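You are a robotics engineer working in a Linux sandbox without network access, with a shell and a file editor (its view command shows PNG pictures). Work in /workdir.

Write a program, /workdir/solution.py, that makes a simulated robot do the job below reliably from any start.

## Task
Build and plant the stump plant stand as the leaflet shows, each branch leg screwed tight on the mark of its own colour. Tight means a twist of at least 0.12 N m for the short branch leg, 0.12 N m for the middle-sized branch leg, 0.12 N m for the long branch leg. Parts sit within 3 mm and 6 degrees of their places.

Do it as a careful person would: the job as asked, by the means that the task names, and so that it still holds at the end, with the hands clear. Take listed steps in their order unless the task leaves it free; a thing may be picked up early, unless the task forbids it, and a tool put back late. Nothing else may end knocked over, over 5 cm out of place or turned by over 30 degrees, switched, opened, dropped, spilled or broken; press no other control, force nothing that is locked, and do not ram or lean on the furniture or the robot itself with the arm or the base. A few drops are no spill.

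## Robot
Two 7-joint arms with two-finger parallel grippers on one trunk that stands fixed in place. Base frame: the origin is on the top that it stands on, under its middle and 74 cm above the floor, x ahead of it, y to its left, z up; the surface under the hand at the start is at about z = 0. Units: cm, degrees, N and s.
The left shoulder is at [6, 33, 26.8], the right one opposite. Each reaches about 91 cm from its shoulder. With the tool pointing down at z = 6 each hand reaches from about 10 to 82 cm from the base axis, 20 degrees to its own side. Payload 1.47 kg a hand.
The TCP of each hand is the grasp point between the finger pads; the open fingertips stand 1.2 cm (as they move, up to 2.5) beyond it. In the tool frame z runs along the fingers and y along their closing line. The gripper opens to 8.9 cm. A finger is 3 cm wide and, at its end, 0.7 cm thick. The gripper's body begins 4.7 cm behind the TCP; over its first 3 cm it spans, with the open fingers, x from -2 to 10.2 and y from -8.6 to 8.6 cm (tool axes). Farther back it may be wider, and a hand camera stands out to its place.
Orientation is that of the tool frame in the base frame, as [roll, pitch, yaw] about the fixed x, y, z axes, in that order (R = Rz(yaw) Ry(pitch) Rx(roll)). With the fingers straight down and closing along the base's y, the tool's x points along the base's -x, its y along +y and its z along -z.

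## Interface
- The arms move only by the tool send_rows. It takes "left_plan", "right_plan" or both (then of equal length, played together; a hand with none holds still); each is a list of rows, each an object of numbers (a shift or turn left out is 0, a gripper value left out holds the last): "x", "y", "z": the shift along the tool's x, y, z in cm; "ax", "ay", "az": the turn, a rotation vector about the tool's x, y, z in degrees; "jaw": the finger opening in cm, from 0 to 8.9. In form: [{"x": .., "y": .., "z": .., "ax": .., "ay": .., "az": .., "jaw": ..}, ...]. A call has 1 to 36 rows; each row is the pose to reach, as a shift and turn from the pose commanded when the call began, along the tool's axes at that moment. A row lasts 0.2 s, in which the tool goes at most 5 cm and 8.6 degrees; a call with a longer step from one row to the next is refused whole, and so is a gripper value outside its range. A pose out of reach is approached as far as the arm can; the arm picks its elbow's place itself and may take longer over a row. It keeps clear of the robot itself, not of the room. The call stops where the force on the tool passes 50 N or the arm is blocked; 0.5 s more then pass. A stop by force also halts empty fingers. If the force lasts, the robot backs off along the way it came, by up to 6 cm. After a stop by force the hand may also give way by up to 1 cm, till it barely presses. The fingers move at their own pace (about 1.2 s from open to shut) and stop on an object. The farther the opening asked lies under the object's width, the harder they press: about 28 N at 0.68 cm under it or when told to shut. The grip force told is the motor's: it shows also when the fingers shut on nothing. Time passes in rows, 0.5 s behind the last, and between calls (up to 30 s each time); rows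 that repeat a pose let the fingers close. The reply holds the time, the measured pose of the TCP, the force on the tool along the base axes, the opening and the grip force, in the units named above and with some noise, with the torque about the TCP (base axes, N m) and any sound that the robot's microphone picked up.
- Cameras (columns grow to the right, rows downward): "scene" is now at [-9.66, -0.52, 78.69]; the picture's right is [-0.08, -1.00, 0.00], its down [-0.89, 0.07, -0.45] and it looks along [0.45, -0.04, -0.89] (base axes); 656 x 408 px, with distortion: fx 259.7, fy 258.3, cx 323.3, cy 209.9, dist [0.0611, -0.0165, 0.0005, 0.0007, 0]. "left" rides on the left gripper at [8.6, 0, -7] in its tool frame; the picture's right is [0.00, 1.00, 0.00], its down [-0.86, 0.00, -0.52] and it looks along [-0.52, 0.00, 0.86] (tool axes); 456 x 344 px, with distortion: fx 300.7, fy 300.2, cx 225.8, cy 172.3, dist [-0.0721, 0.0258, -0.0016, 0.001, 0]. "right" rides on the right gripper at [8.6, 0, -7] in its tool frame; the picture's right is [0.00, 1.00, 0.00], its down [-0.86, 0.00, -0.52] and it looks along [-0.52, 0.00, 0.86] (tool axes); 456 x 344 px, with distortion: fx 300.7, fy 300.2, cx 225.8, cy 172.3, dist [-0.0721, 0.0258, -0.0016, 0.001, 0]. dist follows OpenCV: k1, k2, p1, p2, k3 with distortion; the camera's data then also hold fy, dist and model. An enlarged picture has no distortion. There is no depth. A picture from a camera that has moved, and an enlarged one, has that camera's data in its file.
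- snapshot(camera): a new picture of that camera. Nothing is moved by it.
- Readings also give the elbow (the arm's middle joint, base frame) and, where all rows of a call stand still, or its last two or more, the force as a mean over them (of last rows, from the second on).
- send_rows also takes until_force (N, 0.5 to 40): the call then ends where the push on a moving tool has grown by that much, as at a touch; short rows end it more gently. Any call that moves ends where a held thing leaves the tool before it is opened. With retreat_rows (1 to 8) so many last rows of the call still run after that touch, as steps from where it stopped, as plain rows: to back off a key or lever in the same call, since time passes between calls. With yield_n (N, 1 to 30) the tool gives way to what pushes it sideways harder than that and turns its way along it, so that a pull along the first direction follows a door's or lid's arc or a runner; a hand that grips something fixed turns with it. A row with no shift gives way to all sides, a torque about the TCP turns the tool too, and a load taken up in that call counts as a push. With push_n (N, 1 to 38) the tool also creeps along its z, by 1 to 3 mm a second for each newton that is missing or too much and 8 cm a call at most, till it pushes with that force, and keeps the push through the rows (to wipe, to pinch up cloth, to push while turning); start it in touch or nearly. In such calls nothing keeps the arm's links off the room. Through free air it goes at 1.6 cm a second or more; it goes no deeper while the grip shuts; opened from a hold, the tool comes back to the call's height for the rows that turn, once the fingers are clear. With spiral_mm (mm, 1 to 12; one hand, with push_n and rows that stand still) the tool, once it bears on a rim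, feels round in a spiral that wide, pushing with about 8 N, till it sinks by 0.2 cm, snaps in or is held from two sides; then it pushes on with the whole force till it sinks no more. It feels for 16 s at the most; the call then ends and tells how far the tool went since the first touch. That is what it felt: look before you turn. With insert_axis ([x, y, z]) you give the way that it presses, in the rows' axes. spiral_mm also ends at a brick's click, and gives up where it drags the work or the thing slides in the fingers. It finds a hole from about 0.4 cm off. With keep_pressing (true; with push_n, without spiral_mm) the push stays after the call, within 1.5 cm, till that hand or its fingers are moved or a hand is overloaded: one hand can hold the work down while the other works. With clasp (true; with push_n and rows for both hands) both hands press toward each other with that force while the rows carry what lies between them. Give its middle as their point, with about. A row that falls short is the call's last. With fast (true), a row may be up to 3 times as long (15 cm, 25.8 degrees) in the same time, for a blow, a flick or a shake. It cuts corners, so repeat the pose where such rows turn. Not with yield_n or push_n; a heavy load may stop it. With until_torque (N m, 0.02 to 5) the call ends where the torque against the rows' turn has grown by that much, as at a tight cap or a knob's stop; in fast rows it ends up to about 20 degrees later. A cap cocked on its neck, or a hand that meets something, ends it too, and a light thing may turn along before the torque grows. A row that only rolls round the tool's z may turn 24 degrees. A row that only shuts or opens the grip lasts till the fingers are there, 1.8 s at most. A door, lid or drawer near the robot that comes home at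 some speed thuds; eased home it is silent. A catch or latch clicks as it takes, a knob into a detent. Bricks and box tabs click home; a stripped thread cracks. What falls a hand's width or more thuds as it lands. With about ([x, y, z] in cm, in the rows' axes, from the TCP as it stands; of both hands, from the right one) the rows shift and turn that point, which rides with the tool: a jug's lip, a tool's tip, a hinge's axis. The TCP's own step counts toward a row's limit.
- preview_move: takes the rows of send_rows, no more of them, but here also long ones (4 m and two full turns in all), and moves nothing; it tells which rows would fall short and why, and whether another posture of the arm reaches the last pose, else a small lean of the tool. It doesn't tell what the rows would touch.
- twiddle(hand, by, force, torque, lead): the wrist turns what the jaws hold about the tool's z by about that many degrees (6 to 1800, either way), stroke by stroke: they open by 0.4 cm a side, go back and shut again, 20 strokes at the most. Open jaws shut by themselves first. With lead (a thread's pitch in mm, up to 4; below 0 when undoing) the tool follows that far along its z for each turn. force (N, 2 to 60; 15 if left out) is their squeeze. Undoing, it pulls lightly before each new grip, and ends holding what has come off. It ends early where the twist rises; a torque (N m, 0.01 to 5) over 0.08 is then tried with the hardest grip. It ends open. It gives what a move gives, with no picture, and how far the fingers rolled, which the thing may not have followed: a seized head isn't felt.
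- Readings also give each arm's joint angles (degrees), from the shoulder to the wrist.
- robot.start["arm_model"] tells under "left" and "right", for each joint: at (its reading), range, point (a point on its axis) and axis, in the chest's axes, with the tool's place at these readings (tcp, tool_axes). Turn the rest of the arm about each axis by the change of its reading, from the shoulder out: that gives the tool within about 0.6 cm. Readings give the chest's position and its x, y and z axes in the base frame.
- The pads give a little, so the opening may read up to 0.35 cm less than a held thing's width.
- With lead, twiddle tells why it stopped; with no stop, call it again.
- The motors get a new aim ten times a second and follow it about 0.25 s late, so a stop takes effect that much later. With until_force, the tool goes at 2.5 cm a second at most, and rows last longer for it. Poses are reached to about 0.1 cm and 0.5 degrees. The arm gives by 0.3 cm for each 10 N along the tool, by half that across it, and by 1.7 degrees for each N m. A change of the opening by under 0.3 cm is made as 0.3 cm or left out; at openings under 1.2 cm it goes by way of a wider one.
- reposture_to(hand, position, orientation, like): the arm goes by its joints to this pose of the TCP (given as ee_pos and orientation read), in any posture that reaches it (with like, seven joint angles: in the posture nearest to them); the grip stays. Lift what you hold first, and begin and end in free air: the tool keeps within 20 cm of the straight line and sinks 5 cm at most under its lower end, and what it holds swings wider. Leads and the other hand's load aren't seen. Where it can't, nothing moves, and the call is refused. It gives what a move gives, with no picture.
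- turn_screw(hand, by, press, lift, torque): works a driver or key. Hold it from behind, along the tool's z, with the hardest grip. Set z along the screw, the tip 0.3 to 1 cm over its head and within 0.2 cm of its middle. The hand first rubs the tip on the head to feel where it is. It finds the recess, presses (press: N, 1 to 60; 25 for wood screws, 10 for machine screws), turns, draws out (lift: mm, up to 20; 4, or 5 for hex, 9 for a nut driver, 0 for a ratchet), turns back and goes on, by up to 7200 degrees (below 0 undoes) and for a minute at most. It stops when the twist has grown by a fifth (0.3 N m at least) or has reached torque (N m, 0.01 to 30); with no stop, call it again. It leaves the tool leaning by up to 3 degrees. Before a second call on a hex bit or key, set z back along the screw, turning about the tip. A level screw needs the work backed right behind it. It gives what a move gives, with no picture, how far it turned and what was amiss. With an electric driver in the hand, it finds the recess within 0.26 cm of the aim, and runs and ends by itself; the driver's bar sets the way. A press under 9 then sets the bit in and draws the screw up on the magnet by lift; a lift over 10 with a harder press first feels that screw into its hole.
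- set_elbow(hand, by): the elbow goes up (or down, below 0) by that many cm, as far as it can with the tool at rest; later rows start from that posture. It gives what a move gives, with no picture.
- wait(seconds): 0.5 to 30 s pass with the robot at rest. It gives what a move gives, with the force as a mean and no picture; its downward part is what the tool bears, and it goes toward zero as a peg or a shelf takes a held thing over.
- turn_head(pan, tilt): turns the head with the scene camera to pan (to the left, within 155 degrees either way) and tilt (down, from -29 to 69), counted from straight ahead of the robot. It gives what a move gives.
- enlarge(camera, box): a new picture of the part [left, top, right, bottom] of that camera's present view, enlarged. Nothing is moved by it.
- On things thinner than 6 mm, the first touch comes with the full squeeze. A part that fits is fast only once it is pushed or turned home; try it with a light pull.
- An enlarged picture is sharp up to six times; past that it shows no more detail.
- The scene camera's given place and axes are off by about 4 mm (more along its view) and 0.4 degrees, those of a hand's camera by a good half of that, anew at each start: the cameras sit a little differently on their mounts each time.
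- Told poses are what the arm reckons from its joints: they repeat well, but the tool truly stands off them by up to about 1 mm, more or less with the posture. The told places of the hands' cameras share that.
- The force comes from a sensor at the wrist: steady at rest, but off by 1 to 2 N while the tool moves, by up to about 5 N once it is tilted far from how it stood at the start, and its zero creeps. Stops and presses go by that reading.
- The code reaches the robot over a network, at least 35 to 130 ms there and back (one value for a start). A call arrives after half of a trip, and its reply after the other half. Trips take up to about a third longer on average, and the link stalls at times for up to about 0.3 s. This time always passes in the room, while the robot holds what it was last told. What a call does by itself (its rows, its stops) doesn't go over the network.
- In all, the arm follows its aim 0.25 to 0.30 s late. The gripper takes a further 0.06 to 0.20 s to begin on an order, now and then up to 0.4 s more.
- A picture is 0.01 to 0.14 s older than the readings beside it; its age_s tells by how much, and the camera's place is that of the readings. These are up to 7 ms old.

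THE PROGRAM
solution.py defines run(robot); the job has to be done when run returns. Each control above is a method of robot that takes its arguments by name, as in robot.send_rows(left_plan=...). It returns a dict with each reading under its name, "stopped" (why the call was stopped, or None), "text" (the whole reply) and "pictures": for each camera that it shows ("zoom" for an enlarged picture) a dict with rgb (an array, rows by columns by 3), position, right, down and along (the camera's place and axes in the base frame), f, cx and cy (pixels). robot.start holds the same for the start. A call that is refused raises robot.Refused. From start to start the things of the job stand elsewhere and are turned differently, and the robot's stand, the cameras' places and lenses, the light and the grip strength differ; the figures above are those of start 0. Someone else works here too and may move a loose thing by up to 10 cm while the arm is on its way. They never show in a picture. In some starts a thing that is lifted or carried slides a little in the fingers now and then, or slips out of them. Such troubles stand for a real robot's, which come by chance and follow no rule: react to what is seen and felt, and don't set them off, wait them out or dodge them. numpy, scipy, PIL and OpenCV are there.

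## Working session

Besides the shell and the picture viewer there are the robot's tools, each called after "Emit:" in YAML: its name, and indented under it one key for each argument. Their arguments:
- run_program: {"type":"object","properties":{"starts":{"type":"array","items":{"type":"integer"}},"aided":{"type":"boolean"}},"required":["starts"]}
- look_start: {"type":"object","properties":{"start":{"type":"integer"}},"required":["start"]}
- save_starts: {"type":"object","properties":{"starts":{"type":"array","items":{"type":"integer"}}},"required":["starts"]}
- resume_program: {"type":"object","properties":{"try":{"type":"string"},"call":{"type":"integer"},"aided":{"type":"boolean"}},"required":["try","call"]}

Start 0 reads:
time_s: 0.0
left_ee_pos: [46.14, -2.88, 33.71]
left_orientation: [-179.8, 0.0, 179.9]
left_ft_force: [0.0, 0.0, 0.0]
left_ft_torque: [0.0, 0.0, 0.0]
left_grip_width: 8.88
left_grip_force: 0.1
left_joint angles: [37.7, 12.2, 4.7, 83.9, -0.9, 83.8, -137.7]
left_elbow: [14.7, 25.7, 54.31]
right_ee_pos: [39.55, -50.47, 27.42]
right_orientation: [-180.0, 0.0, 179.9]
right_ft_force: [0.0, 0.0, 0.0]
right_ft_torque: [0.0, 0.0, 0.0]
right_grip_width: 8.88
right_grip_force: 0.0
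right_joint angles: [-68.6, -24.1, 35.1, 128.3, 14.3, 72.3, 139.8]
right_elbow: [5.9, -24.39, 55.31]
chest position: [-0.0, -0.02, 26.8]
chest axes: [[1.0, 0.0, 0.0], [0.0, 1.0, 0.0], [0.0, 0.0, 1.0]]
head pan, tilt: [-4.7, 63.1]
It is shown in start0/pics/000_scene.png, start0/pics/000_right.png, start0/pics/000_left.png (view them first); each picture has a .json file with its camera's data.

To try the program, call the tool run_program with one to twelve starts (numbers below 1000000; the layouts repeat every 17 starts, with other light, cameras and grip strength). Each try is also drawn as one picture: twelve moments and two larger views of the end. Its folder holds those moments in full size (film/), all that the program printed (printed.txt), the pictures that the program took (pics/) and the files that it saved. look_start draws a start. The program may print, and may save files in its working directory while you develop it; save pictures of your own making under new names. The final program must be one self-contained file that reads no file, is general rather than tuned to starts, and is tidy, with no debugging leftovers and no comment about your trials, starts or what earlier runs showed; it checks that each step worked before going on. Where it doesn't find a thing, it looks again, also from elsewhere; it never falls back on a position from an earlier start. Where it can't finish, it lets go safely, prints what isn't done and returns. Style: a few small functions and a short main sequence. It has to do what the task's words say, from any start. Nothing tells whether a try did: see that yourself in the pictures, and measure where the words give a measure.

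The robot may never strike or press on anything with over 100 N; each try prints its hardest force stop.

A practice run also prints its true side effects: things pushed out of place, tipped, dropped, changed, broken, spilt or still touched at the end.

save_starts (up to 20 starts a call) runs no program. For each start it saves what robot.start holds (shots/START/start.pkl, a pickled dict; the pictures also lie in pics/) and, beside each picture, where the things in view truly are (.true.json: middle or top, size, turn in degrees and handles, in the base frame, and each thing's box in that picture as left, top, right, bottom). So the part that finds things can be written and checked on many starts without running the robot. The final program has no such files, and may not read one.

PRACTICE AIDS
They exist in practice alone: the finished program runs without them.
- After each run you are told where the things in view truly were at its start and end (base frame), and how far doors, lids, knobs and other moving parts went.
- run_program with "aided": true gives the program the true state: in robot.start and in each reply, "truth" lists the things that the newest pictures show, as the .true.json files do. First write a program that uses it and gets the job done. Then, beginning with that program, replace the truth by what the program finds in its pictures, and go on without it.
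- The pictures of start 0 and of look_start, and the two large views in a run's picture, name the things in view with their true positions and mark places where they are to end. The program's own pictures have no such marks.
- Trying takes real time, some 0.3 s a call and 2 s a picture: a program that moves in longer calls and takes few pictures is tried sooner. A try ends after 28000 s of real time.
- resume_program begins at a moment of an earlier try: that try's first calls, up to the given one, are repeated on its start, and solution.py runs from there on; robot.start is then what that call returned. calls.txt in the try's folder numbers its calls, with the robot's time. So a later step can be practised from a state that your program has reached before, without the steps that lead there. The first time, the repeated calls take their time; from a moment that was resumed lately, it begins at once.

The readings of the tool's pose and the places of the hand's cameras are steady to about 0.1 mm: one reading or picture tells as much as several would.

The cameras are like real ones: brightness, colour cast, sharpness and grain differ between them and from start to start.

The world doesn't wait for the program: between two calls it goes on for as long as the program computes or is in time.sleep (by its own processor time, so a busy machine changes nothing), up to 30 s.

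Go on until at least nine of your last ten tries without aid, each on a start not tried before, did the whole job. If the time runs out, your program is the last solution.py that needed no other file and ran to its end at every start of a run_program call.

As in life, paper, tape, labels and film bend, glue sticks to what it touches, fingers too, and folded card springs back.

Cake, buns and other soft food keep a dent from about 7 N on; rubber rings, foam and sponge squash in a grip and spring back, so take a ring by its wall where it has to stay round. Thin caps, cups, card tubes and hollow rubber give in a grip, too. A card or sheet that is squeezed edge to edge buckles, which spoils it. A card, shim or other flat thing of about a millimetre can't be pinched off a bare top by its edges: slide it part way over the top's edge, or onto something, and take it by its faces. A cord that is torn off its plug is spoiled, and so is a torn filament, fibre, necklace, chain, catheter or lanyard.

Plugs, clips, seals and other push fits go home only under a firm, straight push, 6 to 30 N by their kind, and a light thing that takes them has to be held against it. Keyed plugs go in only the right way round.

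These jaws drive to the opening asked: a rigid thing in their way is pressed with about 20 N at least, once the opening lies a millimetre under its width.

```bash
cd /workdir; ls -laR . | head -50; cat start0/pics/*.json; nproc; free -g; python3 -c "import cv2, scipy, numpy; print(cv2.__version__, scipy.__version__, numpy.__version__)"
```

```text
.:
total 16
drwxr-xr-x  4 agent agent 4096 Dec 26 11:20 .
drwxr-xr-x 22 root  root  4096 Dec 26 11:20 ..
drwxr-xr-x  2 agent agent 4096 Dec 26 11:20 pics
drwxr-xr-x  3 agent agent 4096 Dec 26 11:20 start0

./pics:
total 8
drwxr-xr-x 2 agent agent 4096 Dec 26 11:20 .
drwxr-xr-x 4 agent agent 4096 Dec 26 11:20 ..

./start0:
total 12
drwxr-xr-x 3 agent agent 4096 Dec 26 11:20 .
drwxr-xr-x 4 agent agent 4096 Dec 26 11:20 ..
drwxr-xr-x 2 agent agent 4096 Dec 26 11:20 pics

./start0/pics:
total 928
drwxr-xr-x 2 agent agent   4096 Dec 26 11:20 .
drwxr-xr-x 3 agent agent   4096 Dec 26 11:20 ..
-rw-r--r-- 1 agent agent    270 Jan  1  1970 000_left.json
-rw-r--r-- 1 agent agent 263981 Jan  1  1970 000_left.png
-rw-r--r-- 1 agent agent    272 Jan  1  1970 000_right.json
-rw-r--r-- 1 agent agent 242664 Jan  1  1970 000_right.png
-rw-r--r-- 1 agent agent    274 Jan  1  1970 000_scene.json
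-rw-r--r-- 1 agent agent 415518 Jan  1  1970 000_scene.png
{"position": [37.64, -2.76, 40.66], "right": [0.0015, 1.0, -0.0031], "down": [0.8557, 0.0003, 0.5176], "along": [0.5176, -0.0035, -0.8557], "f": 300.7, "cx": 225.8, "cy": 172.3, "fy": 300.2, "dist": [-0.0721, 0.0258, -0.0016, 0.001, 0], "model": "radial", "age_s": 0.04}{"position": [31.0, -50.39, 34.39], "right": [0.0012, 1.0, -0.0013], "down": [0.8555, -0.0004, 0.5178], "along": [0.5178, -0.0017, -0.8555], "f": 300.7, "cx": 225.8, "cy": 172.3, "fy": 300.2, "dist": [-0.0721, 0.0258, -0.0016, 0.001, 0], "model": "radial", "age_s": 0.043}{"position": [-9.66, -0.52, 78.69], "right": [-0.0822, -0.9966, 0.0], "down": [-0.8886, 0.0733, -0.4527], "along": [0.4512, -0.0372, -0.8916], "f": 259.7, "cx": 323.3, "cy": 209.9, "fy": 258.3, "dist": [0.0611, -0.0165, 0.0005, 0.0007, 0], "model": "radial", "age_s": 0.049}2
               total        used        free      shared  buff/cache   available
Mem:               3           0           3           0           0           3
Swap:              0           0           0
4.12.0 1.16.1 2.3.5
```

View /workdir/start0/pics/000_scene.png

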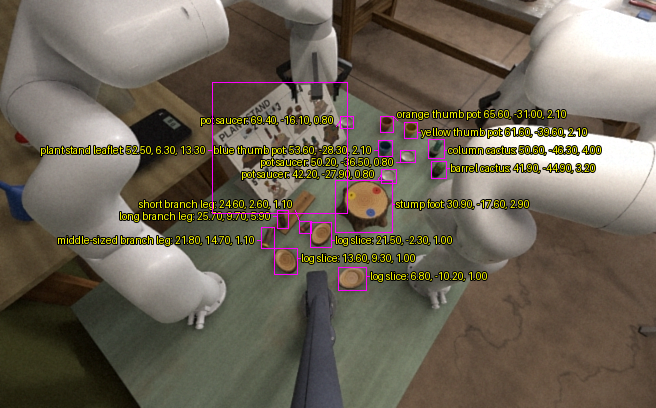

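View /workdir/start0/pics/000_right.png

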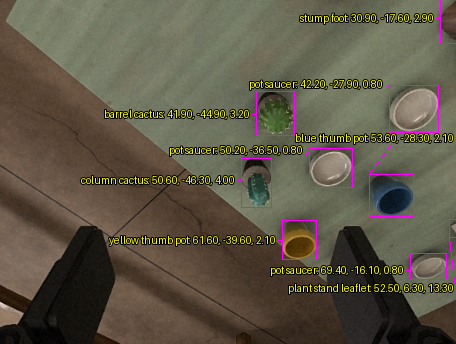

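View /workdir/start0/pics/000_left.png

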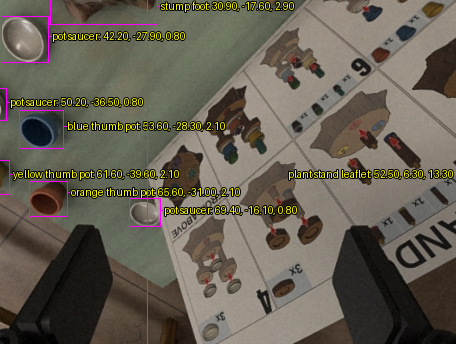

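Emit:
save_starts:
  starts: [0,1,2,3,4,5,6,7,8,9,10,11,12,13,14,15,16]

```text
shots/0: start.pkl, pics/000_scene.true.json, pics/000_right.true.json, pics/000_left.true.json
shots/1: start.pkl, pics/000_scene.true.json, pics/000_right.true.json, pics/000_left.true.json
shots/2: start.pkl, pics/000_scene.true.json, pics/000_right.true.json, pics/000_left.true.json
shots/3: start.pkl, pics/000_scene.true.json, pics/000_right.true.json, pics/000_left.true.json
shots/4: start.pkl, pics/000_scene.true.json, pics/000_right.true.json, pics/000_left.true.json
shots/5: start.pkl, pics/000_scene.true.json, pics/000_right.true.json, pics/000_left.true.json
shots/6: start.pkl, pics/000_scene.true.json, pics/000_right.true.json, pics/000_left.true.json
shots/7: start.pkl, pics/000_scene.true.json, pics/000_right.true.json, pics/000_left.true.json
shots/8: start.pkl, pics/000_scene.true.json, pics/000_right.true.json, pics/000_left.true.json
shots/9: start.pkl, pics/000_scene.true.json, pics/000_right.true.json, pics/000_left.true.json
shots/10: start.pkl, pics/000_scene.true.json, pics/000_right.true.json, pics/000_left.true.json
shots/11: start.pkl, pics/000_scene.true.json, pics/000_right.true.json, pics/000_left.true.json
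shots/12: start.pkl, pics/000_scene.true.json, pics/000_right.true.json, pics/000_left.true.json
shots/13: start.pkl, pics/000_scene.true.json, pics/000_right.true.json, pics/000_left.true.json
shots/14: start.pkl, pics/000_scene.true.json, pics/000_right.true.json, pics/000_left.true.json
shots/15: start.pkl, pics/000_scene.true.json, pics/000_right.true.json, pics/000_left.true.json
shots/16: start.pkl, pics/000_scene.true.json, pics/000_right.true.json, pics/000_left.true.json
```

Emit:
look_start:
  start: 1

```text
time_s: 0.0
left_ee_pos: [45.9, 5.78, 23.43]
left_orientation: [-180.0, 0.0, -180.0]
left_ft_force: [0.0, 0.0, 0.0]
left_ft_torque: [0.0, 0.0, 0.0]
left_grip_width: 8.87
left_grip_force: 0.1
left_joint angles: [23.7, 2.4, 10.8, 113.1, -0.5, 64.5, -145.3]
left_elbow: [11.41, 29.51, 55.89]
right_ee_pos: [43.82, -36.0, 28.5]
right_orientation: [-179.9, 0.2, 179.9]
right_ft_force: [0.0, 0.0, 0.0]
right_ft_torque: [0.0, 0.0, 0.0]
right_grip_width: 8.87
right_grip_force: 0.1
right_joint angles: [77.2, -50.5, -57.6, 123.7, -40.8, 89.4, -147.3]
right_elbow: [5.67, -54.3, 47.59]
chest position: [0.0, -0.0, 26.81]
chest axes: [[1.0, 0.0002, 0.0], [-0.0002, 1.0, 0.0], [0.0, 0.0, 1.0]]
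head pan, tilt: [-19.5, 61.4]
pictures: runs/002_start1/pics/000_scene.png, runs/002_start1/pics/000_right.png, runs/002_start1/pics/000_left.png
```

```bash
cd /workdir; cat shots/0/pics/000_scene.true.json; echo; ls shots/0/pics; python3 -c "
import pickle
d=pickle.load(open('shots/0/start.pkl','rb'))
for k,v in d.items():
    if k=='pictures':
        for c,p in v.items(): print(c,{a:(b if a!='rgb' else b.shape) for a,b in p.items()})
    else: print(k,':',v)
"
```

```text
{"time_s": 0.0, "things": [{"name": "stump foot", "centre": [30.9, -17.6, 2.9], "size": [20.0, 18.0, 5.8], "yaw": 38.0, "tilt": 0, "foot_top_z": [0.0, 5.8], "box": [335, 180, 392, 232]}, {"name": "log slice", "centre": [13.6, 9.3, 1.0], "size": [8.4, 5.8, 2.0], "yaw": 37.0, "tilt": 0, "foot_top_z": [0.0, 2.0], "box": [274, 248, 297, 274]}, {"name": "pot saucer", "centre": [42.2, -27.9, 0.8], "size": [5.2, 5.2, 1.6], "yaw": -34.0, "tilt": 0, "foot_top_z": [0.0, 1.6], "box": [381, 169, 396, 183]}, {"name": "orange thumb pot", "centre": [65.6, -31.0, 2.1], "size": [4.8, 4.8, 4.1], "yaw": 32.0, "tilt": 0, "foot_top_z": [0.0, 4.1], "box": [380, 116, 393, 132]}, {"name": "log slice", "centre": [6.8, -10.2, 1.0], "size": [8.4, 5.8, 2.0], "yaw": 103.0, "tilt": 0, "foot_top_z": [0.0, 2.0], "box": [338, 267, 366, 290]}, {"name": "pot saucer", "centre": [50.2, -36.5, 0.8], "size": [5.2, 5.2, 1.6], "yaw": -17.0, "tilt": 0, "foot_top_z": [0.0, 1.6], "box": [400, 150, 415, 162]}, {"name": "blue thumb pot", "centre": [53.6, -28.3, 2.1], "size": [4.8, 4.8, 4.1], "yaw": -59.0, "tilt": 0, "foot_top_z": [0.0, 4.1], "box": [378, 140, 392, 156]}, {"name": "barrel cactus", "centre": [41.9, -44.9, 3.2], "size": [3.7, 3.7, 6.4], "yaw": -132.0, "tilt": 0, "foot_top_z": [0.0, 6.4], "box": [431, 161, 446, 178]}, {"name": "log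 slice", "centre": [21.5, -2.3, 1.0], "size": [8.4, 5.8, 2.0], "yaw": 143.0, "tilt": 0, "foot_top_z": [0.0, 2.0], "box": [310, 222, 331, 247]}, {"name": "pot saucer", "centre": [69.4, -16.1, 0.8], "size": [5.2, 5.2, 1.6], "yaw": -72.0, "tilt": 0, "foot_top_z": [0.0, 1.6], "box": [340, 116, 353, 128]}, {"name": "yellow thumb pot", "centre": [61.6, -39.6, 2.1], "size": [4.8, 4.8, 4.1], "yaw": 119.0, "tilt": 0, "foot_top_z": [0.0, 4.1], "box": [404, 122, 417, 138]}, {"name": "column cactus", "centre": [50.6, -46.3, 4.0], "size": [3.7, 3.7, 8.0], "yaw": 58.0, "tilt": 0, "foot_top_z": [0.0, 8.0], "box": [428, 139, 444, 158]}, {"name": "short branch leg", "centre": [24.6, 2.6, 1.1], "size": [2.2, 2.2, 4.1], "yaw": -139.0, "tilt": 90, "foot_top_z": [-0.2, 2.4], "box": [299, 221, 311, 233]}, {"name": "middle-sized branch leg", "centre": [21.8, 14.7, 1.1], "size": [2.2, 2.2, 6.7], "yaw": -20.0, "tilt": 90, "foot_top_z": [0.0, 2.2], "box": [261, 227, 274, 248]}, {"name": "long branch leg", "centre": [25.7, 9.7, 5.9], "size": [2.2, 2.2, 9.3], "yaw": -39.0, "tilt": 0, "foot_top_z": [1.2, 10.5], "box": [277, 210, 288, 228]}, {"name": "plant stand leaflet", "centre": [52.5, 6.3, 13.3], "size": [42.0, 19.3, 26.5], "yaw": -43.0, "tilt": 0, "foot_top_z": [0.0, 26.5], "box": [212, 82, 347, 213]}]}
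000_left.json
000_left.png
000_left.true.json
000_right.json
000_right.png
000_right.true.json
000_scene.json
000_scene.png
000_scene.true.json
stopped : None
text : time_s: 0.0
left_ee_pos: [46.14, -2.88, 33.71]
left_orientation: [-179.8, 0.0, 179.9]
left_ft_force: [0.0, 0.0, 0.0]
left_ft_torque: [0.0, 0.0, 0.0]
left_grip_width: 8.88
left_grip_force: 0.1
left_joint angles: [37.7, 12.2, 4.7, 83.9, -0.9, 83.8, -137.7]
left_elbow: [14.7, 25.7, 54.31]
right_ee_pos: [39.55, -50.47, 27.42]
right_orientation: [-180.0, 0.0, 179.9]
right_ft_force: [0.0, 0.0, 0.0]
right_ft_torque: [0.0, 0.0, 0.0]
right_grip_width: 8.88
right_grip_force: 0.0
right_joint angles: [-68.6, -24.1, 35.1, 128.3, 14.3, 72.3, 139.8]
right_elbow: [5.9, -24.39, 55.31]
chest position: [-0.0, -0.02, 26.8]
chest axes: [[1.0, 0.0, 0.0], [0.0, 1.0, 0.0], [0.0, 0.0, 1.0]]
head pan, tilt: [-4.7, 63.1]
time_s : 0.0
left_ee_pos : [46.14, -2.88, 33.71]
left_orientation : [-179.8, 0.0, 179.9]
left_ft_force : [0.0, 0.0, 0.0]
left_ft_torque : [0.0, 0.0, 0.0]
left_grip_width : 8.88
left_grip_force : 0.1
left_joint angles : [37.7, 12.2, 4.7, 83.9, -0.9, 83.8, -137.7]
left_elbow : [14.7, 25.7, 54.31]
right_ee_pos : [39.55, -50.47, 27.42]
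right_orientation : [-180.0, 0.0, 179.9]
right_ft_force : [0.0, 0.0, 0.0]
right_ft_torque : [0.0, 0.0, 0.0]
right_grip_width : 8.88
right_grip_force : 0.0
right_joint angles : [-68.6, -24.1, 35.1, 128.3, 14.3, 72.3, 139.8]
right_elbow : [5.9, -24.39, 55.31]
chest position : [-0.0, -0.02, 26.8]
chest axes : [[1.0, 0.0, 0.0], [0.0, 1.0, 0.0], [0.0, 0.0, 1.0]]
head pan, tilt : [-4.7, 63.1]
scene {'position': array([-9.66, -0.52, 78.69]), 'right': array([-0.0822, -0.9966,  0.    ]), 'down': array([-0.8886,  0.0733, -0.4527]), 'along': array([ 0.4512, -0.0372, -0.8916]), 'f': 259.7, 'cx': 323.3, 'cy': 209.9, 'fy': 258.3, 'dist': array([ 0.0611, -0.0165,  0.0005,  0.0007,  0.    ]), 'model': 'radial', 'age_s': 0.049, 'rgb': (408, 656, 3)}
right {'position': array([ 31.  , -50.39,  34.39]), 'right': array([ 0.0012,  1.    , -0.0013]), 'down': array([ 8.555e-01, -4.000e-04,  5.178e-01]), 'along': array([ 0.5178, -0.0017, -0.8555]), 'f': 300.7, 'cx': 225.8, 'cy': 172.3, 'fy': 300.2, 'dist': array([-0.0721,  0.0258, -0.0016,  0.001 ,  0.    ]), 'model': 'radial', 'age_s': 0.043, 'rgb': (344, 456, 3)}
left {'position': array([37.64, -2.76, 40.66]), 'right': array([ 0.0015,  1.    , -0.0031]), 'down': array([8.557e-01, 3.000e-04, 5.176e-01]), 'along': array([ 0.5176, -0.0035, -0.8557]), 'f': 300.7, 'cx': 225.8, 'cy': 172.3, 'fy': 300.2, 'dist': array([-0.0721,  0.0258, -0.0016,  0.001 ,  0.    ]), 'model': 'radial', 'age_s': 0.04, 'rgb': (344, 456, 3)}
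arm_model : {'left': {'at': [37.71, 12.25, 4.71, 83.93, -0.89, 83.75, -137.68], 'range': [[-175.0, 175.0], [-116.0, 118.0], [-175.0, 175.0], [-3.0, 181.0], [-175.0, 175.0], [-95.0, 178.0], [-175.0, 175.0]], 'point': [[6.0, 33.0, 0.0], [6.0, 33.0, 0.0], [10.92, 29.2, 28.64], [14.7, 25.73, 27.53], [40.54, 2.3, 31.57], [40.54, 2.3, 31.57], [46.15, -2.85, 21.89]], 'axis': [[0.0, 0.0, -1.0], [0.6116, 0.7911, 0.0], [-0.1678, 0.1297, -0.9773], [0.6731, 0.7393, -0.0174], [-0.734, 0.6707, 0.1068], [0.6744, 0.7383, -0.002], [-0.0001, 0.0028, 1.0]], 'slides': [False, False, False, False, False, False, False], 'tcp': [46.15, -2.9, 6.91], 'tool_axes': [[-1.0, 0.0016, -0.0001], [0.0016, 1.0, -0.0028], [0.0001, -0.0028, -1.0]]}, 'right': {'at': [-68.62, -24.12, 35.15, 128.27, 14.28, 72.31, 139.76], 'range': [[-175.0, 175.0], [-116.0, 118.0], [-175.0, 175.0], [-3.0, 181.0], [-175.0, 175.0], [-95.0, 178.0], [-175.0, 175.0]], 'point': [[6.0, -33.0, 0.0], [6.0, -33.0, 0.0], [1.63, -21.85, 26.75], [5.88, -24.4, 28.5], [33.74, -45.52, 25.28], [33.74, -45.52, 25.28], [39.54, -50.45, 15.59]], 'axis': [[0.0, 0.0, 1.0], [0.9312, 0.3646, 0.0], [-0.149, 0.3805, 0.9127], [0.5698, 0.7874, -0.2353], [0.7268, -0.6165, -0.3029], [0.6468, 0.7627, -0.0002], [0.0006, -0.0008, -1.0]], 'slides': [False, False, False, False, False, False, False], 'tcp': [39.55, -50.46, 0.61], 'tool_axes': [[-1.0, 0.001, -0.0006], [0.001, 1.0, -0.0008], [0.0006, -0.0008, -1.0]]}}
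```

View /workdir/runs/002_start1/pics/000_scene.png

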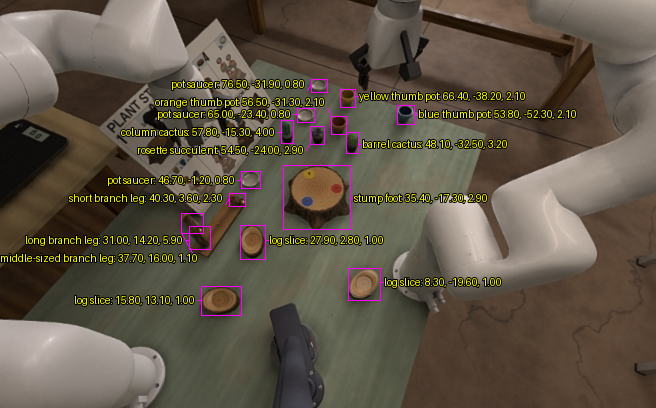

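```bash
cd /workdir; cat > /tmp/a.py <<'E'
import pickle,json,glob,numpy as np
from PIL import Image
ims=[]
for s in range(17):
    d=pickle.load(open(f'shots/{s}/start.pkl','rb'))
    th={}
    for c in ['scene','left','right']:
        for t in json.load(open(f'shots/{s}/pics/000_{c}.true.json'))['things']:
            th[(t['name'],tuple(t['centre']))]=t
    print('== start',s,d['left_ee_pos'],d['right_ee_pos'],d['head pan, tilt'],d['pictures']['scene']['position'],d['pictures']['scene']['f'],d['chest position'])
    for k in sorted(th):
        t=th[k]; print('   ',t['name'],t['centre'],t['size'],t['yaw'],t['tilt'])
    ims.append(d['pictures']['scene']['rgb'])
for i in range(3):
    g=ims[i*6:i*6+6]
    while len(g)<6: g.append(g[0]*0)
    Image.fromarray(np.vstack([np.hstack(g[j:j+2]) for j in (0,2,4)])).save(f'/tmp/m{i}.png')
E
python3 /tmp/a.py
```

```text
== start 0 [46.14, -2.88, 33.71] [39.55, -50.47, 27.42] [-4.7, 63.1] [-9.66 -0.52 78.69] 259.7 [-0.0, -0.02, 26.8]
    barrel cactus [41.9, -44.9, 3.2] [3.7, 3.7, 6.4] -132.0 0
    blue thumb pot [53.6, -28.3, 2.1] [4.8, 4.8, 4.1] -59.0 0
    column cactus [50.6, -46.3, 4.0] [3.7, 3.7, 8.0] 58.0 0
    log slice [6.8, -10.2, 1.0] [8.4, 5.8, 2.0] 103.0 0
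    log slice [13.6, 9.3, 1.0] [8.4, 5.8, 2.0] 37.0 0
    log slice [21.5, -2.3, 1.0] [8.4, 5.8, 2.0] 143.0 0
    long branch leg [25.7, 9.7, 5.9] [2.2, 2.2, 9.3] -39.0 0
    middle-sized branch leg [21.8, 14.7, 1.1] [2.2, 2.2, 6.7] -20.0 90
    orange thumb pot [65.6, -31.0, 2.1] [4.8, 4.8, 4.1] 32.0 0
    plant stand leaflet [52.5, 6.3, 13.3] [42.0, 19.3, 26.5] -43.0 0
    pot saucer [42.2, -27.9, 0.8] [5.2, 5.2, 1.6] -34.0 0
    pot saucer [50.2, -36.5, 0.8] [5.2, 5.2, 1.6] -17.0 0
    pot saucer [69.4, -16.1, 0.8] [5.2, 5.2, 1.6] -72.0 0
    short branch leg [24.6, 2.6, 1.1] [2.2, 2.2, 4.1] -139.0 90
    stump foot [30.9, -17.6, 2.9] [20.0, 18.0, 5.8] 38.0 0
    yellow thumb pot [61.6, -39.6, 2.1] [4.8, 4.8, 4.1] 119.0 0
== start 1 [45.9, 5.78, 23.43] [43.82, -36.0, 28.5] [-19.5, 61.4] [-9.81 -2.19 78.89] 329.8 [0.0, -0.0, 26.81]
    barrel cactus [48.1, -32.5, 3.2] [3.7, 3.7, 6.4] 165.0 0
    blue thumb pot [53.8, -52.3, 2.1] [4.8, 4.8, 4.1] -86.0 0
    column cactus [57.8, -15.3, 4.0] [3.7, 3.7, 8.0] -28.0 0
    log slice [8.3, -19.6, 1.0] [8.4, 5.8, 2.0] 111.0 0
    log slice [15.8, 13.1, 1.0] [8.4, 5.8, 2.0] 69.0 0
    log slice [27.9, 2.8, 1.0] [8.4, 5.8, 2.0] -10.0 0
    long branch leg [31.0, 14.2, 5.9] [2.2, 2.2, 9.3] -45.0 0
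    middle-sized branch leg [37.7, 16.0, 1.1] [2.2, 2.2, 6.7] -152.0 90
    orange thumb pot [56.5, -31.3, 2.1] [4.8, 4.8, 4.1] -128.0 0
    pot saucer [46.7, -1.2, 0.8] [5.2, 5.2, 1.6] 66.0 0
    pot saucer [65.0, -23.4, 0.8] [5.2, 5.2, 1.6] 174.0 0
    pot saucer [76.5, -31.9, 0.8] [5.2, 5.2, 1.6] -138.0 0
    rosette succulent [54.5, -24.0, 2.9] [3.8, 3.8, 5.8] 57.0 0
    short branch leg [40.3, 3.6, 2.3] [2.2, 2.2, 4.1] -143.0 90
    stump foot [35.4, -17.3, 2.9] [20.0, 18.0, 5.8] -22.0 0
    yellow thumb pot [66.4, -38.2, 2.1] [4.8, 4.8, 4.1] -78.0 0
== start 2 [46.2, -3.03, 30.65] [45.29, -46.43, 32.37] [-20.8, 60.8] [-9.8  -2.35 78.95] 290.7 [0.0, 0.01, 26.8]
    blue thumb pot [47.7, -16.5, 2.1] [4.8, 4.8, 4.1] 50.0 0
    column cactus [75.1, -31.2, 4.0] [3.7, 3.7, 8.0] -153.0 0
    log slice [3.0, -11.3, 1.0] [8.4, 5.8, 2.0] 38.0 0
    log slice [10.0, -21.2, 1.0] [8.4, 5.8, 2.0] -138.0 0
    log slice [22.7, -3.9, 1.0] [8.4, 5.8, 2.0] -9.0 0
    long branch leg [24.8, 7.5, 5.9] [2.2, 2.2, 9.3] -42.0 0
    middle-sized branch leg [13.3, 10.3, 1.1] [2.2, 2.2, 6.7] -150.0 90
    orange thumb pot [49.2, -26.2, 2.1] [4.8, 4.8, 4.1] 116.0 0
    plant stand leaflet [53.1, 0.1, 13.3] [42.0, 19.3, 26.5] -44.0 0
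    pot saucer [39.3, -13.8, 0.8] [5.2, 5.2, 1.6] -44.0 0
    pot saucer [44.5, -34.2, 0.8] [5.2, 5.2, 1.6] -79.0 0
    pot saucer [52.6, -41.5, 0.8] [5.2, 5.2, 1.6] -130.0 0
    rosette succulent [51.9, -53.3, 2.9] [3.8, 3.8, 5.8] 3.0 0
    short branch leg [36.7, -7.2, 1.1] [2.2, 2.2, 4.1] 142.0 90
    stump foot [28.1, -27.1, 2.9] [20.0, 18.0, 5.8] -129.0 0
    yellow thumb pot [64.6, -27.5, 2.1] [4.8, 4.8, 4.1] -10.0 0
== start 3 [38.72, 5.68, 28.37] [36.03, -34.14, 36.23] [-8.1, 57.8] [-9.09 -0.98 79.31] 298.2 [-0.0, 0.0, 26.79]
    barrel cactus [73.2, -35.3, 3.2] [3.7, 3.7, 6.4] -159.0 0
    blue thumb pot [46.1, -7.5, 2.1] [4.8, 4.8, 4.1] -169.0 0
    column cactus [55.7, -10.6, 4.0] [3.7, 3.7, 8.0] 174.0 0
    log slice [16.9, 0.8, 1.0] [8.4, 5.8, 2.0] -39.0 0
    log slice [25.0, 7.7, 1.0] [8.4, 5.8, 2.0] -74.0 0
    log slice [25.7, -7.4, 1.0] [8.4, 5.8, 2.0] 36.0 0
    long branch leg [31.0, 14.2, 5.9] [2.2, 2.2, 9.3] -45.0 0
    middle-sized branch leg [35.4, 19.6, 1.1] [2.2, 2.2, 6.7] -172.0 90
    orange thumb pot [79.2, -27.9, 2.1] [4.8, 4.8, 4.1] -45.0 0
    pot saucer [52.6, -45.7, 0.8] [5.2, 5.2, 1.6] 155.0 0
    pot saucer [56.3, -28.9, 0.8] [5.2, 5.2, 1.6] 123.0 0
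    pot saucer [66.4, -27.3, 0.8] [5.2, 5.2, 1.6] -98.0 0
    rosette succulent [60.4, -21.8, 2.9] [3.8, 3.8, 5.8] -22.0 0
    short branch leg [40.3, 3.6, 2.3] [2.2, 2.2, 4.1] -174.0 90
    stump foot [37.0, -22.6, 2.9] [20.0, 18.0, 5.8] 34.0 0
    yellow thumb pot [78.3, -18.2, 2.1] [4.8, 4.8, 4.1] 24.0 0
== start 4 [38.47, 25.68, 35.1] [44.45, -12.82, 28.15] [12.7, 61.1] [-9.56  1.45 78.93] 312.2 [0.01, -0.0, 26.79]
    barrel cactus [74.7, 25.6, 3.2] [3.7, 3.7, 6.4] -18.0 0
    blue thumb pot [64.9, 16.1, 2.1] [4.8, 4.8, 4.1] -30.0 0
    column cactus [65.7, 7.0, 4.0] [3.7, 3.7, 8.0] -171.0 0
    log slice [8.7, 20.1, 1.0] [8.4, 5.8, 2.0] -95.0 0
    log slice [11.3, -9.0, 1.0] [8.4, 5.8, 2.0] -43.0 0
    log slice [27.7, -1.4, 1.0] [8.4, 5.8, 2.0] 27.0 0
    long branch leg [23.8, 14.3, 5.9] [2.2, 2.2, 9.3] -4.0 0
    middle-sized branch leg [43.5, 10.3, 1.1] [2.2, 2.2, 6.7] -45.0 90
    orange thumb pot [78.2, 6.1, 2.1] [4.8, 4.8, 4.1] -8.0 0
    pot saucer [50.0, -15.2, 0.8] [5.2, 5.2, 1.6] 12.0 0
    pot saucer [71.6, -6.2, 0.8] [5.2, 5.2, 1.6] -18.0 0
    pot saucer [80.0, -10.5, 0.8] [5.2, 5.2, 1.6] -23.0 0
    rosette succulent [57.8, 11.8, 2.9] [3.8, 3.8, 5.8] -173.0 0
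    short branch leg [15.6, 10.9, 1.1] [2.2, 2.2, 4.1] 120.0 90
    stump foot [44.4, -1.5, 2.9] [20.0, 18.0, 5.8] 0.0 0
    yellow thumb pot [59.1, -2.5, 2.1] [4.8, 4.8, 4.1] -2.0 0
== start 5 [45.9, 5.84, 23.42] [45.6, -31.74, 26.14] [-6.2, 60.3] [-9.34 -0.72 79.01] 251.9 [0.01, -0.0, 26.8]
    blue thumb pot [46.2, -43.4, 2.1] [4.8, 4.8, 4.1] 159.0 0
    column cactus [41.6, -5.2, 4.0] [3.7, 3.7, 8.0] 16.0 0
    log slice [22.9, 22.5, 1.0] [8.4, 5.8, 2.0] 17.0 0
    log slice [34.6, 19.0, 1.0] [8.4, 5.8, 2.0] -40.0 0
    log slice [34.8, 5.1, 1.0] [8.4, 5.8, 2.0] 6.0 0
    long branch leg [45.6, 23.7, 5.9] [2.2, 2.2, 9.3] -86.0 0
    middle-sized branch leg [21.0, 13.8, 1.1] [2.2, 2.2, 6.7] -154.0 90
    orange thumb pot [54.8, -41.6, 2.1] [4.8, 4.8, 4.1] 70.0 0
    plant stand leaflet [61.6, -6.8, 13.3] [42.0, 19.3, 26.5] -90.0 0
    pot saucer [24.8, -39.8, 0.8] [5.2, 5.2, 1.6] -132.0 0
    pot saucer [27.7, -28.9, 0.8] [5.2, 5.2, 1.6] 15.0 0
    pot saucer [37.7, -31.0, 0.8] [5.2, 5.2, 1.6] -78.0 0
    rosette succulent [42.4, -15.5, 2.9] [3.8, 3.8, 5.8] -64.0 0
    short branch leg [32.6, 27.1, 1.1] [2.2, 2.2, 4.1] 172.0 90
    stump foot [27.3, -11.8, 2.9] [20.0, 18.0, 5.8] -93.0 0
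    yellow thumb pot [43.6, -23.0, 2.1] [4.8, 4.8, 4.1] 123.0 0
== start 6 [38.58, -6.77, 35.02] [6.83, -73.04, 33.94] [-42.2, 59.2] [-10.95  -4.57  79.15] 288.5 [-0.02, 0.01, 26.82]
    barrel cactus [41.1, -40.4, 3.2] [3.7, 3.7, 6.4] 78.0 0
    blue thumb pot [16.7, -54.1, 2.1] [4.8, 4.8, 4.1] 3.0 0
    column cactus [45.7, -30.7, 4.0] [3.7, 3.7, 8.0] -96.0 0
    log slice [16.9, -17.6, 1.0] [8.4, 5.8, 2.0] 71.0 0
    log slice [21.2, 1.3, 1.0] [8.4, 5.8, 2.0] 67.0 0
    log slice [36.0, -13.4, 1.0] [8.4, 5.8, 2.0] -84.0 0
    long branch leg [46.9, -6.6, 5.9] [2.2, 2.2, 9.3] -89.0 0
    middle-sized branch leg [39.2, -4.9, 1.1] [2.2, 2.2, 6.7] -166.0 90
    orange thumb pot [37.1, -60.0, 2.1] [4.8, 4.8, 4.1] -134.0 0
    pot saucer [22.6, -62.8, 0.8] [5.2, 5.2, 1.6] -89.0 0
    pot saucer [32.8, -70.6, 0.8] [5.2, 5.2, 1.6] 90.0 0
    pot saucer [53.9, -62.2, 0.8] [5.2, 5.2, 1.6] -51.0 0
    rosette succulent [44.6, -49.1, 2.9] [3.8, 3.8, 5.8] 119.0 0
    short branch leg [27.4, -16.5, 1.1] [2.2, 2.2, 4.1] 84.0 90
    stump foot [26.0, -36.2, 2.9] [20.0, 18.0, 5.8] -89.0 0
    yellow thumb pot [5.8, -51.0, 2.1] [4.8, 4.8, 4.1] 73.0 0
== start 7 [31.93, -2.94, 36.45] [41.89, -43.94, 35.14] [-18.8, 59.9] [-9.62 -2.18 79.06] 243.0 [0.01, 0.0, 26.78]
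    barrel cactus [49.0, -17.0, 3.2] [3.7, 3.7, 6.4] 148.0 0
    blue thumb pot [34.5, -39.0, 2.1] [4.8, 4.8, 4.1] -30.0 0
    column cactus [53.3, -37.8, 4.0] [3.7, 3.7, 8.0] -113.0 0
    log slice [8.7, -16.0, 1.0] [8.4, 5.8, 2.0] -56.0 0
    log slice [16.3, 10.0, 1.0] [8.4, 5.8, 2.0] 140.0 0
    log slice [18.0, -5.8, 1.0] [8.4, 5.8, 2.0] -25.0 0
    long branch leg [23.1, 16.6, 5.9] [2.2, 2.2, 9.3] -44.0 0
    middle-sized branch leg [36.9, -0.5, 1.1] [2.2, 2.2, 6.7] 163.0 90
    orange thumb pot [67.1, -16.5, 2.1] [4.8, 4.8, 4.1] -158.0 0
    pot saucer [41.3, -48.6, 0.8] [5.2, 5.2, 1.6] -2.0 0
    pot saucer [44.3, -34.2, 0.8] [5.2, 5.2, 1.6] -94.0 0
    pot saucer [62.9, -34.1, 0.8] [5.2, 5.2, 1.6] -113.0 0
    rosette succulent [74.9, -22.3, 2.9] [3.8, 3.8, 5.8] 1.0 0
    short branch leg [41.0, -11.1, 1.1] [2.2, 2.2, 4.1] 71.0 90
    stump foot [27.9, -21.1, 2.9] [20.0, 18.0, 5.8] -132.0 0
    yellow thumb pot [56.7, -27.1, 2.1] [4.8, 4.8, 4.1] 89.0 0
== start 8 [46.18, 3.08, 33.1] [47.84, -29.42, 25.66] [14.1, 60.7] [-9.56  1.61 78.96] 255.6 [-0.01, 0.01, 26.81]
    barrel cactus [32.4, -12.4, 3.2] [3.7, 3.7, 6.4] -68.0 0
    blue thumb pot [18.7, -3.6, 2.1] [4.8, 4.8, 4.1] 141.0 0
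    column cactus [10.9, -22.4, 4.0] [3.7, 3.7, 8.0] -90.0 0
    log slice [58.1, 4.5, 1.0] [8.4, 5.8, 2.0] -148.0 0
    log slice [71.3, -22.5, 1.0] [8.4, 5.8, 2.0] 150.0 0
    log slice [74.7, 1.8, 1.0] [8.4, 5.8, 2.0] -70.0 0
    long branch leg [61.0, -17.1, 5.9] [2.2, 2.2, 9.3] -177.0 0
    middle-sized branch leg [21.4, -18.7, 1.1] [2.2, 2.2, 6.7] 81.0 90
    orange thumb pot [16.6, 14.6, 2.1] [4.8, 4.8, 4.1] 85.0 0
    pot saucer [3.7, -18.8, 0.8] [5.2, 5.2, 1.6] 96.0 0
    pot saucer [4.3, 15.9, 0.8] [5.2, 5.2, 1.6] 178.0 0
    pot saucer [11.9, -12.7, 0.8] [5.2, 5.2, 1.6] 94.0 0
    rosette succulent [39.0, -10.8, 2.9] [3.8, 3.8, 5.8] -91.0 0
    short branch leg [56.7, -11.9, 1.1] [2.2, 2.2, 4.1] 169.0 90
    stump foot [38.1, 3.7, 2.9] [20.0, 18.0, 5.8] -176.0 0
    yellow thumb pot [10.1, 6.3, 2.1] [4.8, 4.8, 4.1] -12.0 0
== start 9 [44.68, 12.12, 28.82] [37.94, -26.51, 31.61] [1.1, 62.6] [-9.58  0.12 78.75] 265.1 [0.01, -0.02, 26.81]
    barrel cactus [53.5, -41.9, 3.2] [3.7, 3.7, 6.4] 54.0 0
    blue thumb pot [78.6, -24.8, 2.1] [4.8, 4.8, 4.1] -22.0 0
    column cactus [59.8, -39.1, 4.0] [3.7, 3.7, 8.0] -129.0 0
    log slice [10.3, -8.5, 1.0] [8.4, 5.8, 2.0] 85.0 0
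    log slice [20.0, -14.1, 1.0] [8.4, 5.8, 2.0] 47.0 0
    log slice [39.4, 27.9, 1.0] [8.4, 5.8, 2.0] 159.0 0
    long branch leg [33.2, 5.8, 5.9] [2.2, 2.2, 9.3] -46.0 0
    middle-sized branch leg [17.8, 8.7, 1.1] [2.2, 2.2, 6.7] -119.0 90
    orange thumb pot [55.2, -13.2, 2.1] [4.8, 4.8, 4.1] -145.0 0
    pot saucer [44.5, -37.1, 0.8] [5.2, 5.2, 1.6] -53.0 0
    pot saucer [47.8, -9.0, 0.8] [5.2, 5.2, 1.6] 86.0 0
    pot saucer [68.9, -33.6, 0.8] [5.2, 5.2, 1.6] -34.0 0
    rosette succulent [52.5, -33.5, 2.9] [3.8, 3.8, 5.8] -11.0 0
    short branch leg [11.6, 2.2, 1.1] [2.2, 2.2, 4.1] -20.0 90
    stump foot [35.9, -20.8, 2.9] [20.0, 18.0, 5.8] -53.0 0
    yellow thumb pot [57.5, -25.5, 2.1] [4.8, 4.8, 4.1] -172.0 0
== start 10 [35.23, 17.06, 32.38] [37.99, -9.45, 29.62] [1.3, 60.5] [-9.33  0.14 78.98] 247.4 [-0.01, 0.01, 26.81]
    barrel cactus [80.4, -3.0, 3.2] [3.7, 3.7, 6.4] 80.0 0
    blue thumb pot [60.6, -10.2, 2.1] [4.8, 4.8, 4.1] 9.0 0
    column cactus [68.4, 17.9, 4.0] [3.7, 3.7, 8.0] -170.0 0
    log slice [7.8, 11.9, 1.0] [8.4, 5.8, 2.0] 163.0 0
    log slice [21.0, -16.7, 1.0] [8.4, 5.8, 2.0] -100.0 0
    log slice [58.3, 13.5, 1.0] [8.4, 5.8, 2.0] -135.0 0
    long branch leg [24.4, 17.5, 5.9] [2.2, 2.2, 9.3] 4.0 0
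    middle-sized branch leg [30.0, 15.5, 2.3] [2.2, 2.2, 6.7] -23.0 90
    orange thumb pot [74.3, 30.3, 2.1] [4.8, 4.8, 4.1] -19.0 0
    pot saucer [67.2, 1.2, 0.8] [5.2, 5.2, 1.6] 112.0 0
    pot saucer [70.3, 9.9, 0.8] [5.2, 5.2, 1.6] 70.0 0
    pot saucer [73.8, -7.8, 0.8] [5.2, 5.2, 1.6] -174.0 0
    rosette succulent [55.9, 1.8, 2.9] [3.8, 3.8, 5.8] -46.0 0
    short branch leg [17.3, 2.2, 1.1] [2.2, 2.2, 4.1] 82.0 90
    stump foot [39.5, -7.2, 2.9] [20.0, 18.0, 5.8] -93.0 0
    yellow thumb pot [79.3, 4.7, 2.1] [4.8, 4.8, 4.1] 109.0 0
== start 11 [39.0, -3.53, 32.4] [43.4, -33.07, 32.33] [-28.6, 62.8] [-10.39  -3.05  78.73] 278.0 [0.01, -0.0, 26.8]
    barrel cactus [34.3, -49.3, 3.2] [3.7, 3.7, 6.4] 48.0 0
    column cactus [36.1, -34.1, 4.0] [3.7, 3.7, 8.0] 54.0 0
    log slice [13.9, -0.9, 1.0] [8.4, 5.8, 2.0] 36.0 0
    log slice [22.8, 11.4, 1.0] [8.4, 5.8, 2.0] 65.0 0
    log slice [33.1, 1.1, 1.0] [8.4, 5.8, 2.0] -95.0 0
    long branch leg [42.5, 11.4, 5.9] [2.2, 2.2, 9.3] -95.0 0
    middle-sized branch leg [38.5, -28.9, 1.1] [2.2, 2.2, 6.7] 65.0 90
    orange thumb pot [19.2, -34.6, 2.1] [4.8, 4.8, 4.1] -117.0 0
    peg strip [42.0, 5.4, 1.1] [17.0, 5.0, 2.1] -95.0 0
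    plant stand leaflet [58.0, -19.5, 13.3] [42.0, 19.3, 26.5] -90.0 0
    pot saucer [39.8, -21.7, 0.8] [5.2, 5.2, 1.6] -146.0 0
    rosette succulent [43.2, -46.8, 2.9] [3.8, 3.8, 5.8] 9.0 0
    short branch leg [44.3, -8.5, 1.1] [2.2, 2.2, 4.1] 171.0 90
    stump foot [22.4, -18.3, 2.9] [20.0, 18.0, 5.8] -84.0 0
    yellow thumb pot [26.9, -44.1, 2.1] [4.8, 4.8, 4.1] -1.0 0
== start 12 [32.62, 21.63, 35.83] [38.7, -6.06, 27.99] [6.1, 59.4] [-9.24  0.73 79.12] 293.9 [0.01, 0.02, 26.81]
    barrel cactus [69.2, 7.1, 3.2] [3.7, 3.7, 6.4] -4.0 0
    blue thumb pot [73.1, -1.2, 2.1] [4.8, 4.8, 4.1] 32.0 0
    column cactus [52.0, -10.8, 4.0] [3.7, 3.7, 8.0] 33.0 0
    log slice [7.1, 20.3, 1.0] [8.4, 5.8, 2.0] -103.0 0
    log slice [18.9, -8.5, 1.0] [8.4, 5.8, 2.0] -126.0 0
    log slice [30.6, -12.3, 1.0] [8.4, 5.8, 2.0] 93.0 0
    long branch leg [18.3, 17.1, 5.9] [2.2, 2.2, 9.3] -18.0 0
    middle-sized branch leg [9.7, 12.6, 1.1] [2.2, 2.2, 6.7] 148.0 90
    orange thumb pot [82.6, 7.5, 2.1] [4.8, 4.8, 4.1] -173.0 0
    pot saucer [55.1, -18.7, 0.8] [5.2, 5.2, 1.6] -135.0 0
    pot saucer [72.2, 24.3, 0.8] [5.2, 5.2, 1.6] -114.0 0
    pot saucer [75.4, -21.1, 0.8] [5.2, 5.2, 1.6] -56.0 0
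    rosette succulent [56.5, 11.1, 2.9] [3.8, 3.8, 5.8] 6.0 0
    short branch leg [45.7, 19.4, 1.1] [2.2, 2.2, 4.1] 114.0 90
    stump foot [43.8, 4.7, 2.9] [20.0, 18.0, 5.8] 90.0 0
    yellow thumb pot [68.4, 14.0, 2.1] [4.8, 4.8, 4.1] -85.0 0
== start 13 [41.83, 19.79, 31.2] [54.94, -33.06, 31.11] [3.6, 59.6] [-9.1   0.43 78.87] 309.8 [0.01, -0.01, 26.8]
    barrel cactus [63.1, 12.4, 3.2] [3.7, 3.7, 6.4] 9.0 0
    blue thumb pot [44.6, 17.5, 2.1] [4.8, 4.8, 4.1] -98.0 0
    column cactus [58.7, 1.2, 4.0] [3.7, 3.7, 8.0] -106.0 0
    log slice [9.0, -11.8, 1.0] [8.4, 5.8, 2.0] -24.0 0
    log slice [10.3, 8.9, 1.0] [8.4, 5.8, 2.0] -172.0 0
    log slice [21.0, 3.6, 1.0] [8.4, 5.8, 2.0] -10.0 0
    long branch leg [19.6, 16.6, 5.9] [2.2, 2.2, 9.3] -4.0 0
    middle-sized branch leg [22.8, -4.5, 1.1] [2.2, 2.2, 6.7] 26.0 90
    orange thumb pot [84.9, -1.5, 2.1] [4.8, 4.8, 4.1] -22.0 0
    pot saucer [61.3, -9.9, 0.8] [5.2, 5.2, 1.6] -176.0 0
    pot saucer [63.1, -17.7, 0.8] [5.2, 5.2, 1.6] -9.0 0
    pot saucer [73.8, 26.9, 0.8] [5.2, 5.2, 1.6] 118.0 0
    rosette succulent [77.8, -4.6, 2.9] [3.8, 3.8, 5.8] 172.0 0
    short branch leg [39.3, 10.7, 1.1] [2.2, 2.2, 4.1] -81.0 90
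    stump foot [42.2, -7.9, 2.9] [20.0, 18.0, 5.8] 20.0 0
    yellow thumb pot [69.5, -0.8, 2.1] [4.8, 4.8, 4.1] -57.0 0
== start 14 [37.95, 9.76, 33.13] [35.69, -29.5, 34.33] [-9.5, 59.5] [-9.3  -1.13 79.12] 285.4 [0.01, 0.0, 26.79]
    barrel cactus [56.6, -21.1, 3.2] [3.7, 3.7, 6.4] 25.0 0
    blue thumb pot [52.8, -28.2, 2.1] [4.8, 4.8, 4.1] -51.0 0
    column cactus [40.8, -2.2, 4.0] [3.7, 3.7, 8.0] 111.0 0
    log slice [10.8, -16.8, 1.0] [8.4, 5.8, 2.0] 77.0 0
    log slice [23.3, 11.1, 1.0] [8.4, 5.8, 2.0] 141.0 0
    log slice [28.5, -3.8, 1.0] [8.4, 5.8, 2.0] 38.0 0
    long branch leg [31.0, 14.2, 5.9] [2.2, 2.2, 9.3] -45.0 0
    middle-sized branch leg [16.8, 3.0, 1.1] [2.2, 2.2, 6.7] 58.0 90
    orange thumb pot [69.3, -34.4, 2.1] [4.8, 4.8, 4.1] 5.0 0
    pot saucer [41.7, -35.9, 0.8] [5.2, 5.2, 1.6] 104.0 0
    pot saucer [64.2, -41.1, 0.8] [5.2, 5.2, 1.6] -163.0 0
    pot saucer [75.4, -13.3, 0.8] [5.2, 5.2, 1.6] 22.0 0
    rosette succulent [50.5, -44.6, 2.9] [3.8, 3.8, 5.8] -3.0 0
    short branch leg [34.4, 20.0, 1.1] [2.2, 2.2, 4.1] -141.0 90
    stump foot [32.4, -22.6, 2.9] [20.0, 18.0, 5.8] 56.0 0
    yellow thumb pot [51.6, -13.3, 2.1] [4.8, 4.8, 4.1] 153.0 0
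== start 15 [45.9, -6.29, 25.86] [6.78, -73.03, 29.36] [-34.6, 60.5] [-10.51  -3.78  78.99] 252.5 [0.0, 0.0, 26.79]
    barrel cactus [14.9, -61.2, 3.2] [3.7, 3.7, 6.4] -103.0 0
    blue thumb pot [50.7, -62.6, 2.1] [4.8, 4.8, 4.1] 52.0 0
    column cactus [42.2, -72.1, 4.0] [3.7, 3.7, 8.0] -137.0 0
    log slice [6.0, -19.7, 1.0] [8.4, 5.8, 2.0] -148.0 0
    log slice [35.9, -8.8, 1.0] [8.4, 5.8, 2.0] 35.0 0
    log slice [46.8, -28.9, 1.0] [8.4, 5.8, 2.0] -85.0 0
    long branch leg [47.0, -6.9, 5.9] [2.2, 2.2, 9.3] -90.0 0
    middle-sized branch leg [44.6, 0.6, 1.1] [2.2, 2.2, 6.7] -167.0 90
    orange thumb pot [27.2, -58.5, 2.1] [4.8, 4.8, 4.1] -151.0 0
    pot saucer [11.2, -52.8, 0.8] [5.2, 5.2, 1.6] 124.0 0
    pot saucer [38.7, -60.1, 0.8] [5.2, 5.2, 1.6] 106.0 0
    pot saucer [47.4, -39.1, 0.8] [5.2, 5.2, 1.6] -45.0 0
    rosette succulent [41.0, -52.6, 2.9] [3.8, 3.8, 5.8] -26.0 0
    short branch leg [26.2, -8.0, 1.1] [2.2, 2.2, 4.1] -166.0 90
    stump foot [26.9, -33.5, 2.9] [20.0, 18.0, 5.8] -129.0 0
    yellow thumb pot [52.9, -72.9, 2.1] [4.8, 4.8, 4.1] 132.0 0
== start 16 [46.28, -0.92, 26.89] [43.64, -46.96, 26.7] [-24.6, 61.4] [-10.03  -2.73  78.88] 326.0 [0.0, 0.0, 26.8]
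    blue thumb pot [67.7, -23.9, 2.1] [4.8, 4.8, 4.1] 110.0 0
    column cactus [41.9, -41.1, 4.0] [3.7, 3.7, 8.0] -8.0 0
    log slice [7.2, -8.7, 1.0] [8.4, 5.8, 2.0] 50.0 0
    log slice [10.1, -21.6, 1.0] [8.4, 5.8, 2.0] -82.0 0
    log slice [36.5, -11.9, 1.0] [8.4, 5.8, 2.0] -68.0 0
    long branch leg [16.3, 1.4, 5.9] [2.2, 2.2, 9.3] -24.0 0
    middle-sized branch leg [10.3, 7.8, 1.1] [2.2, 2.2, 6.7] 103.0 90
    orange thumb pot [62.5, -40.5, 2.1] [4.8, 4.8, 4.1] -166.0 0
    plant stand leaflet [52.6, -0.3, 13.3] [42.0, 19.3, 26.5] -46.0 0
    pot saucer [42.5, -52.2, 0.8] [5.2, 5.2, 1.6] 93.0 0
    pot saucer [48.5, -17.6, 0.8] [5.2, 5.2, 1.6] 30.0 0
    pot saucer [70.5, -34.4, 0.8] [5.2, 5.2, 1.6] -178.0 0
    rosette succulent [48.5, -31.0, 2.9] [3.8, 3.8, 5.8] 84.0 0
    short branch leg [20.6, 12.0, 1.1] [2.2, 2.2, 4.1] 112.0 90
    stump foot [28.0, -29.6, 2.9] [20.0, 18.0, 5.8] -51.0 0
    yellow thumb pot [41.9, -21.8, 2.1] [4.8, 4.8, 4.1] 126.0 0
```

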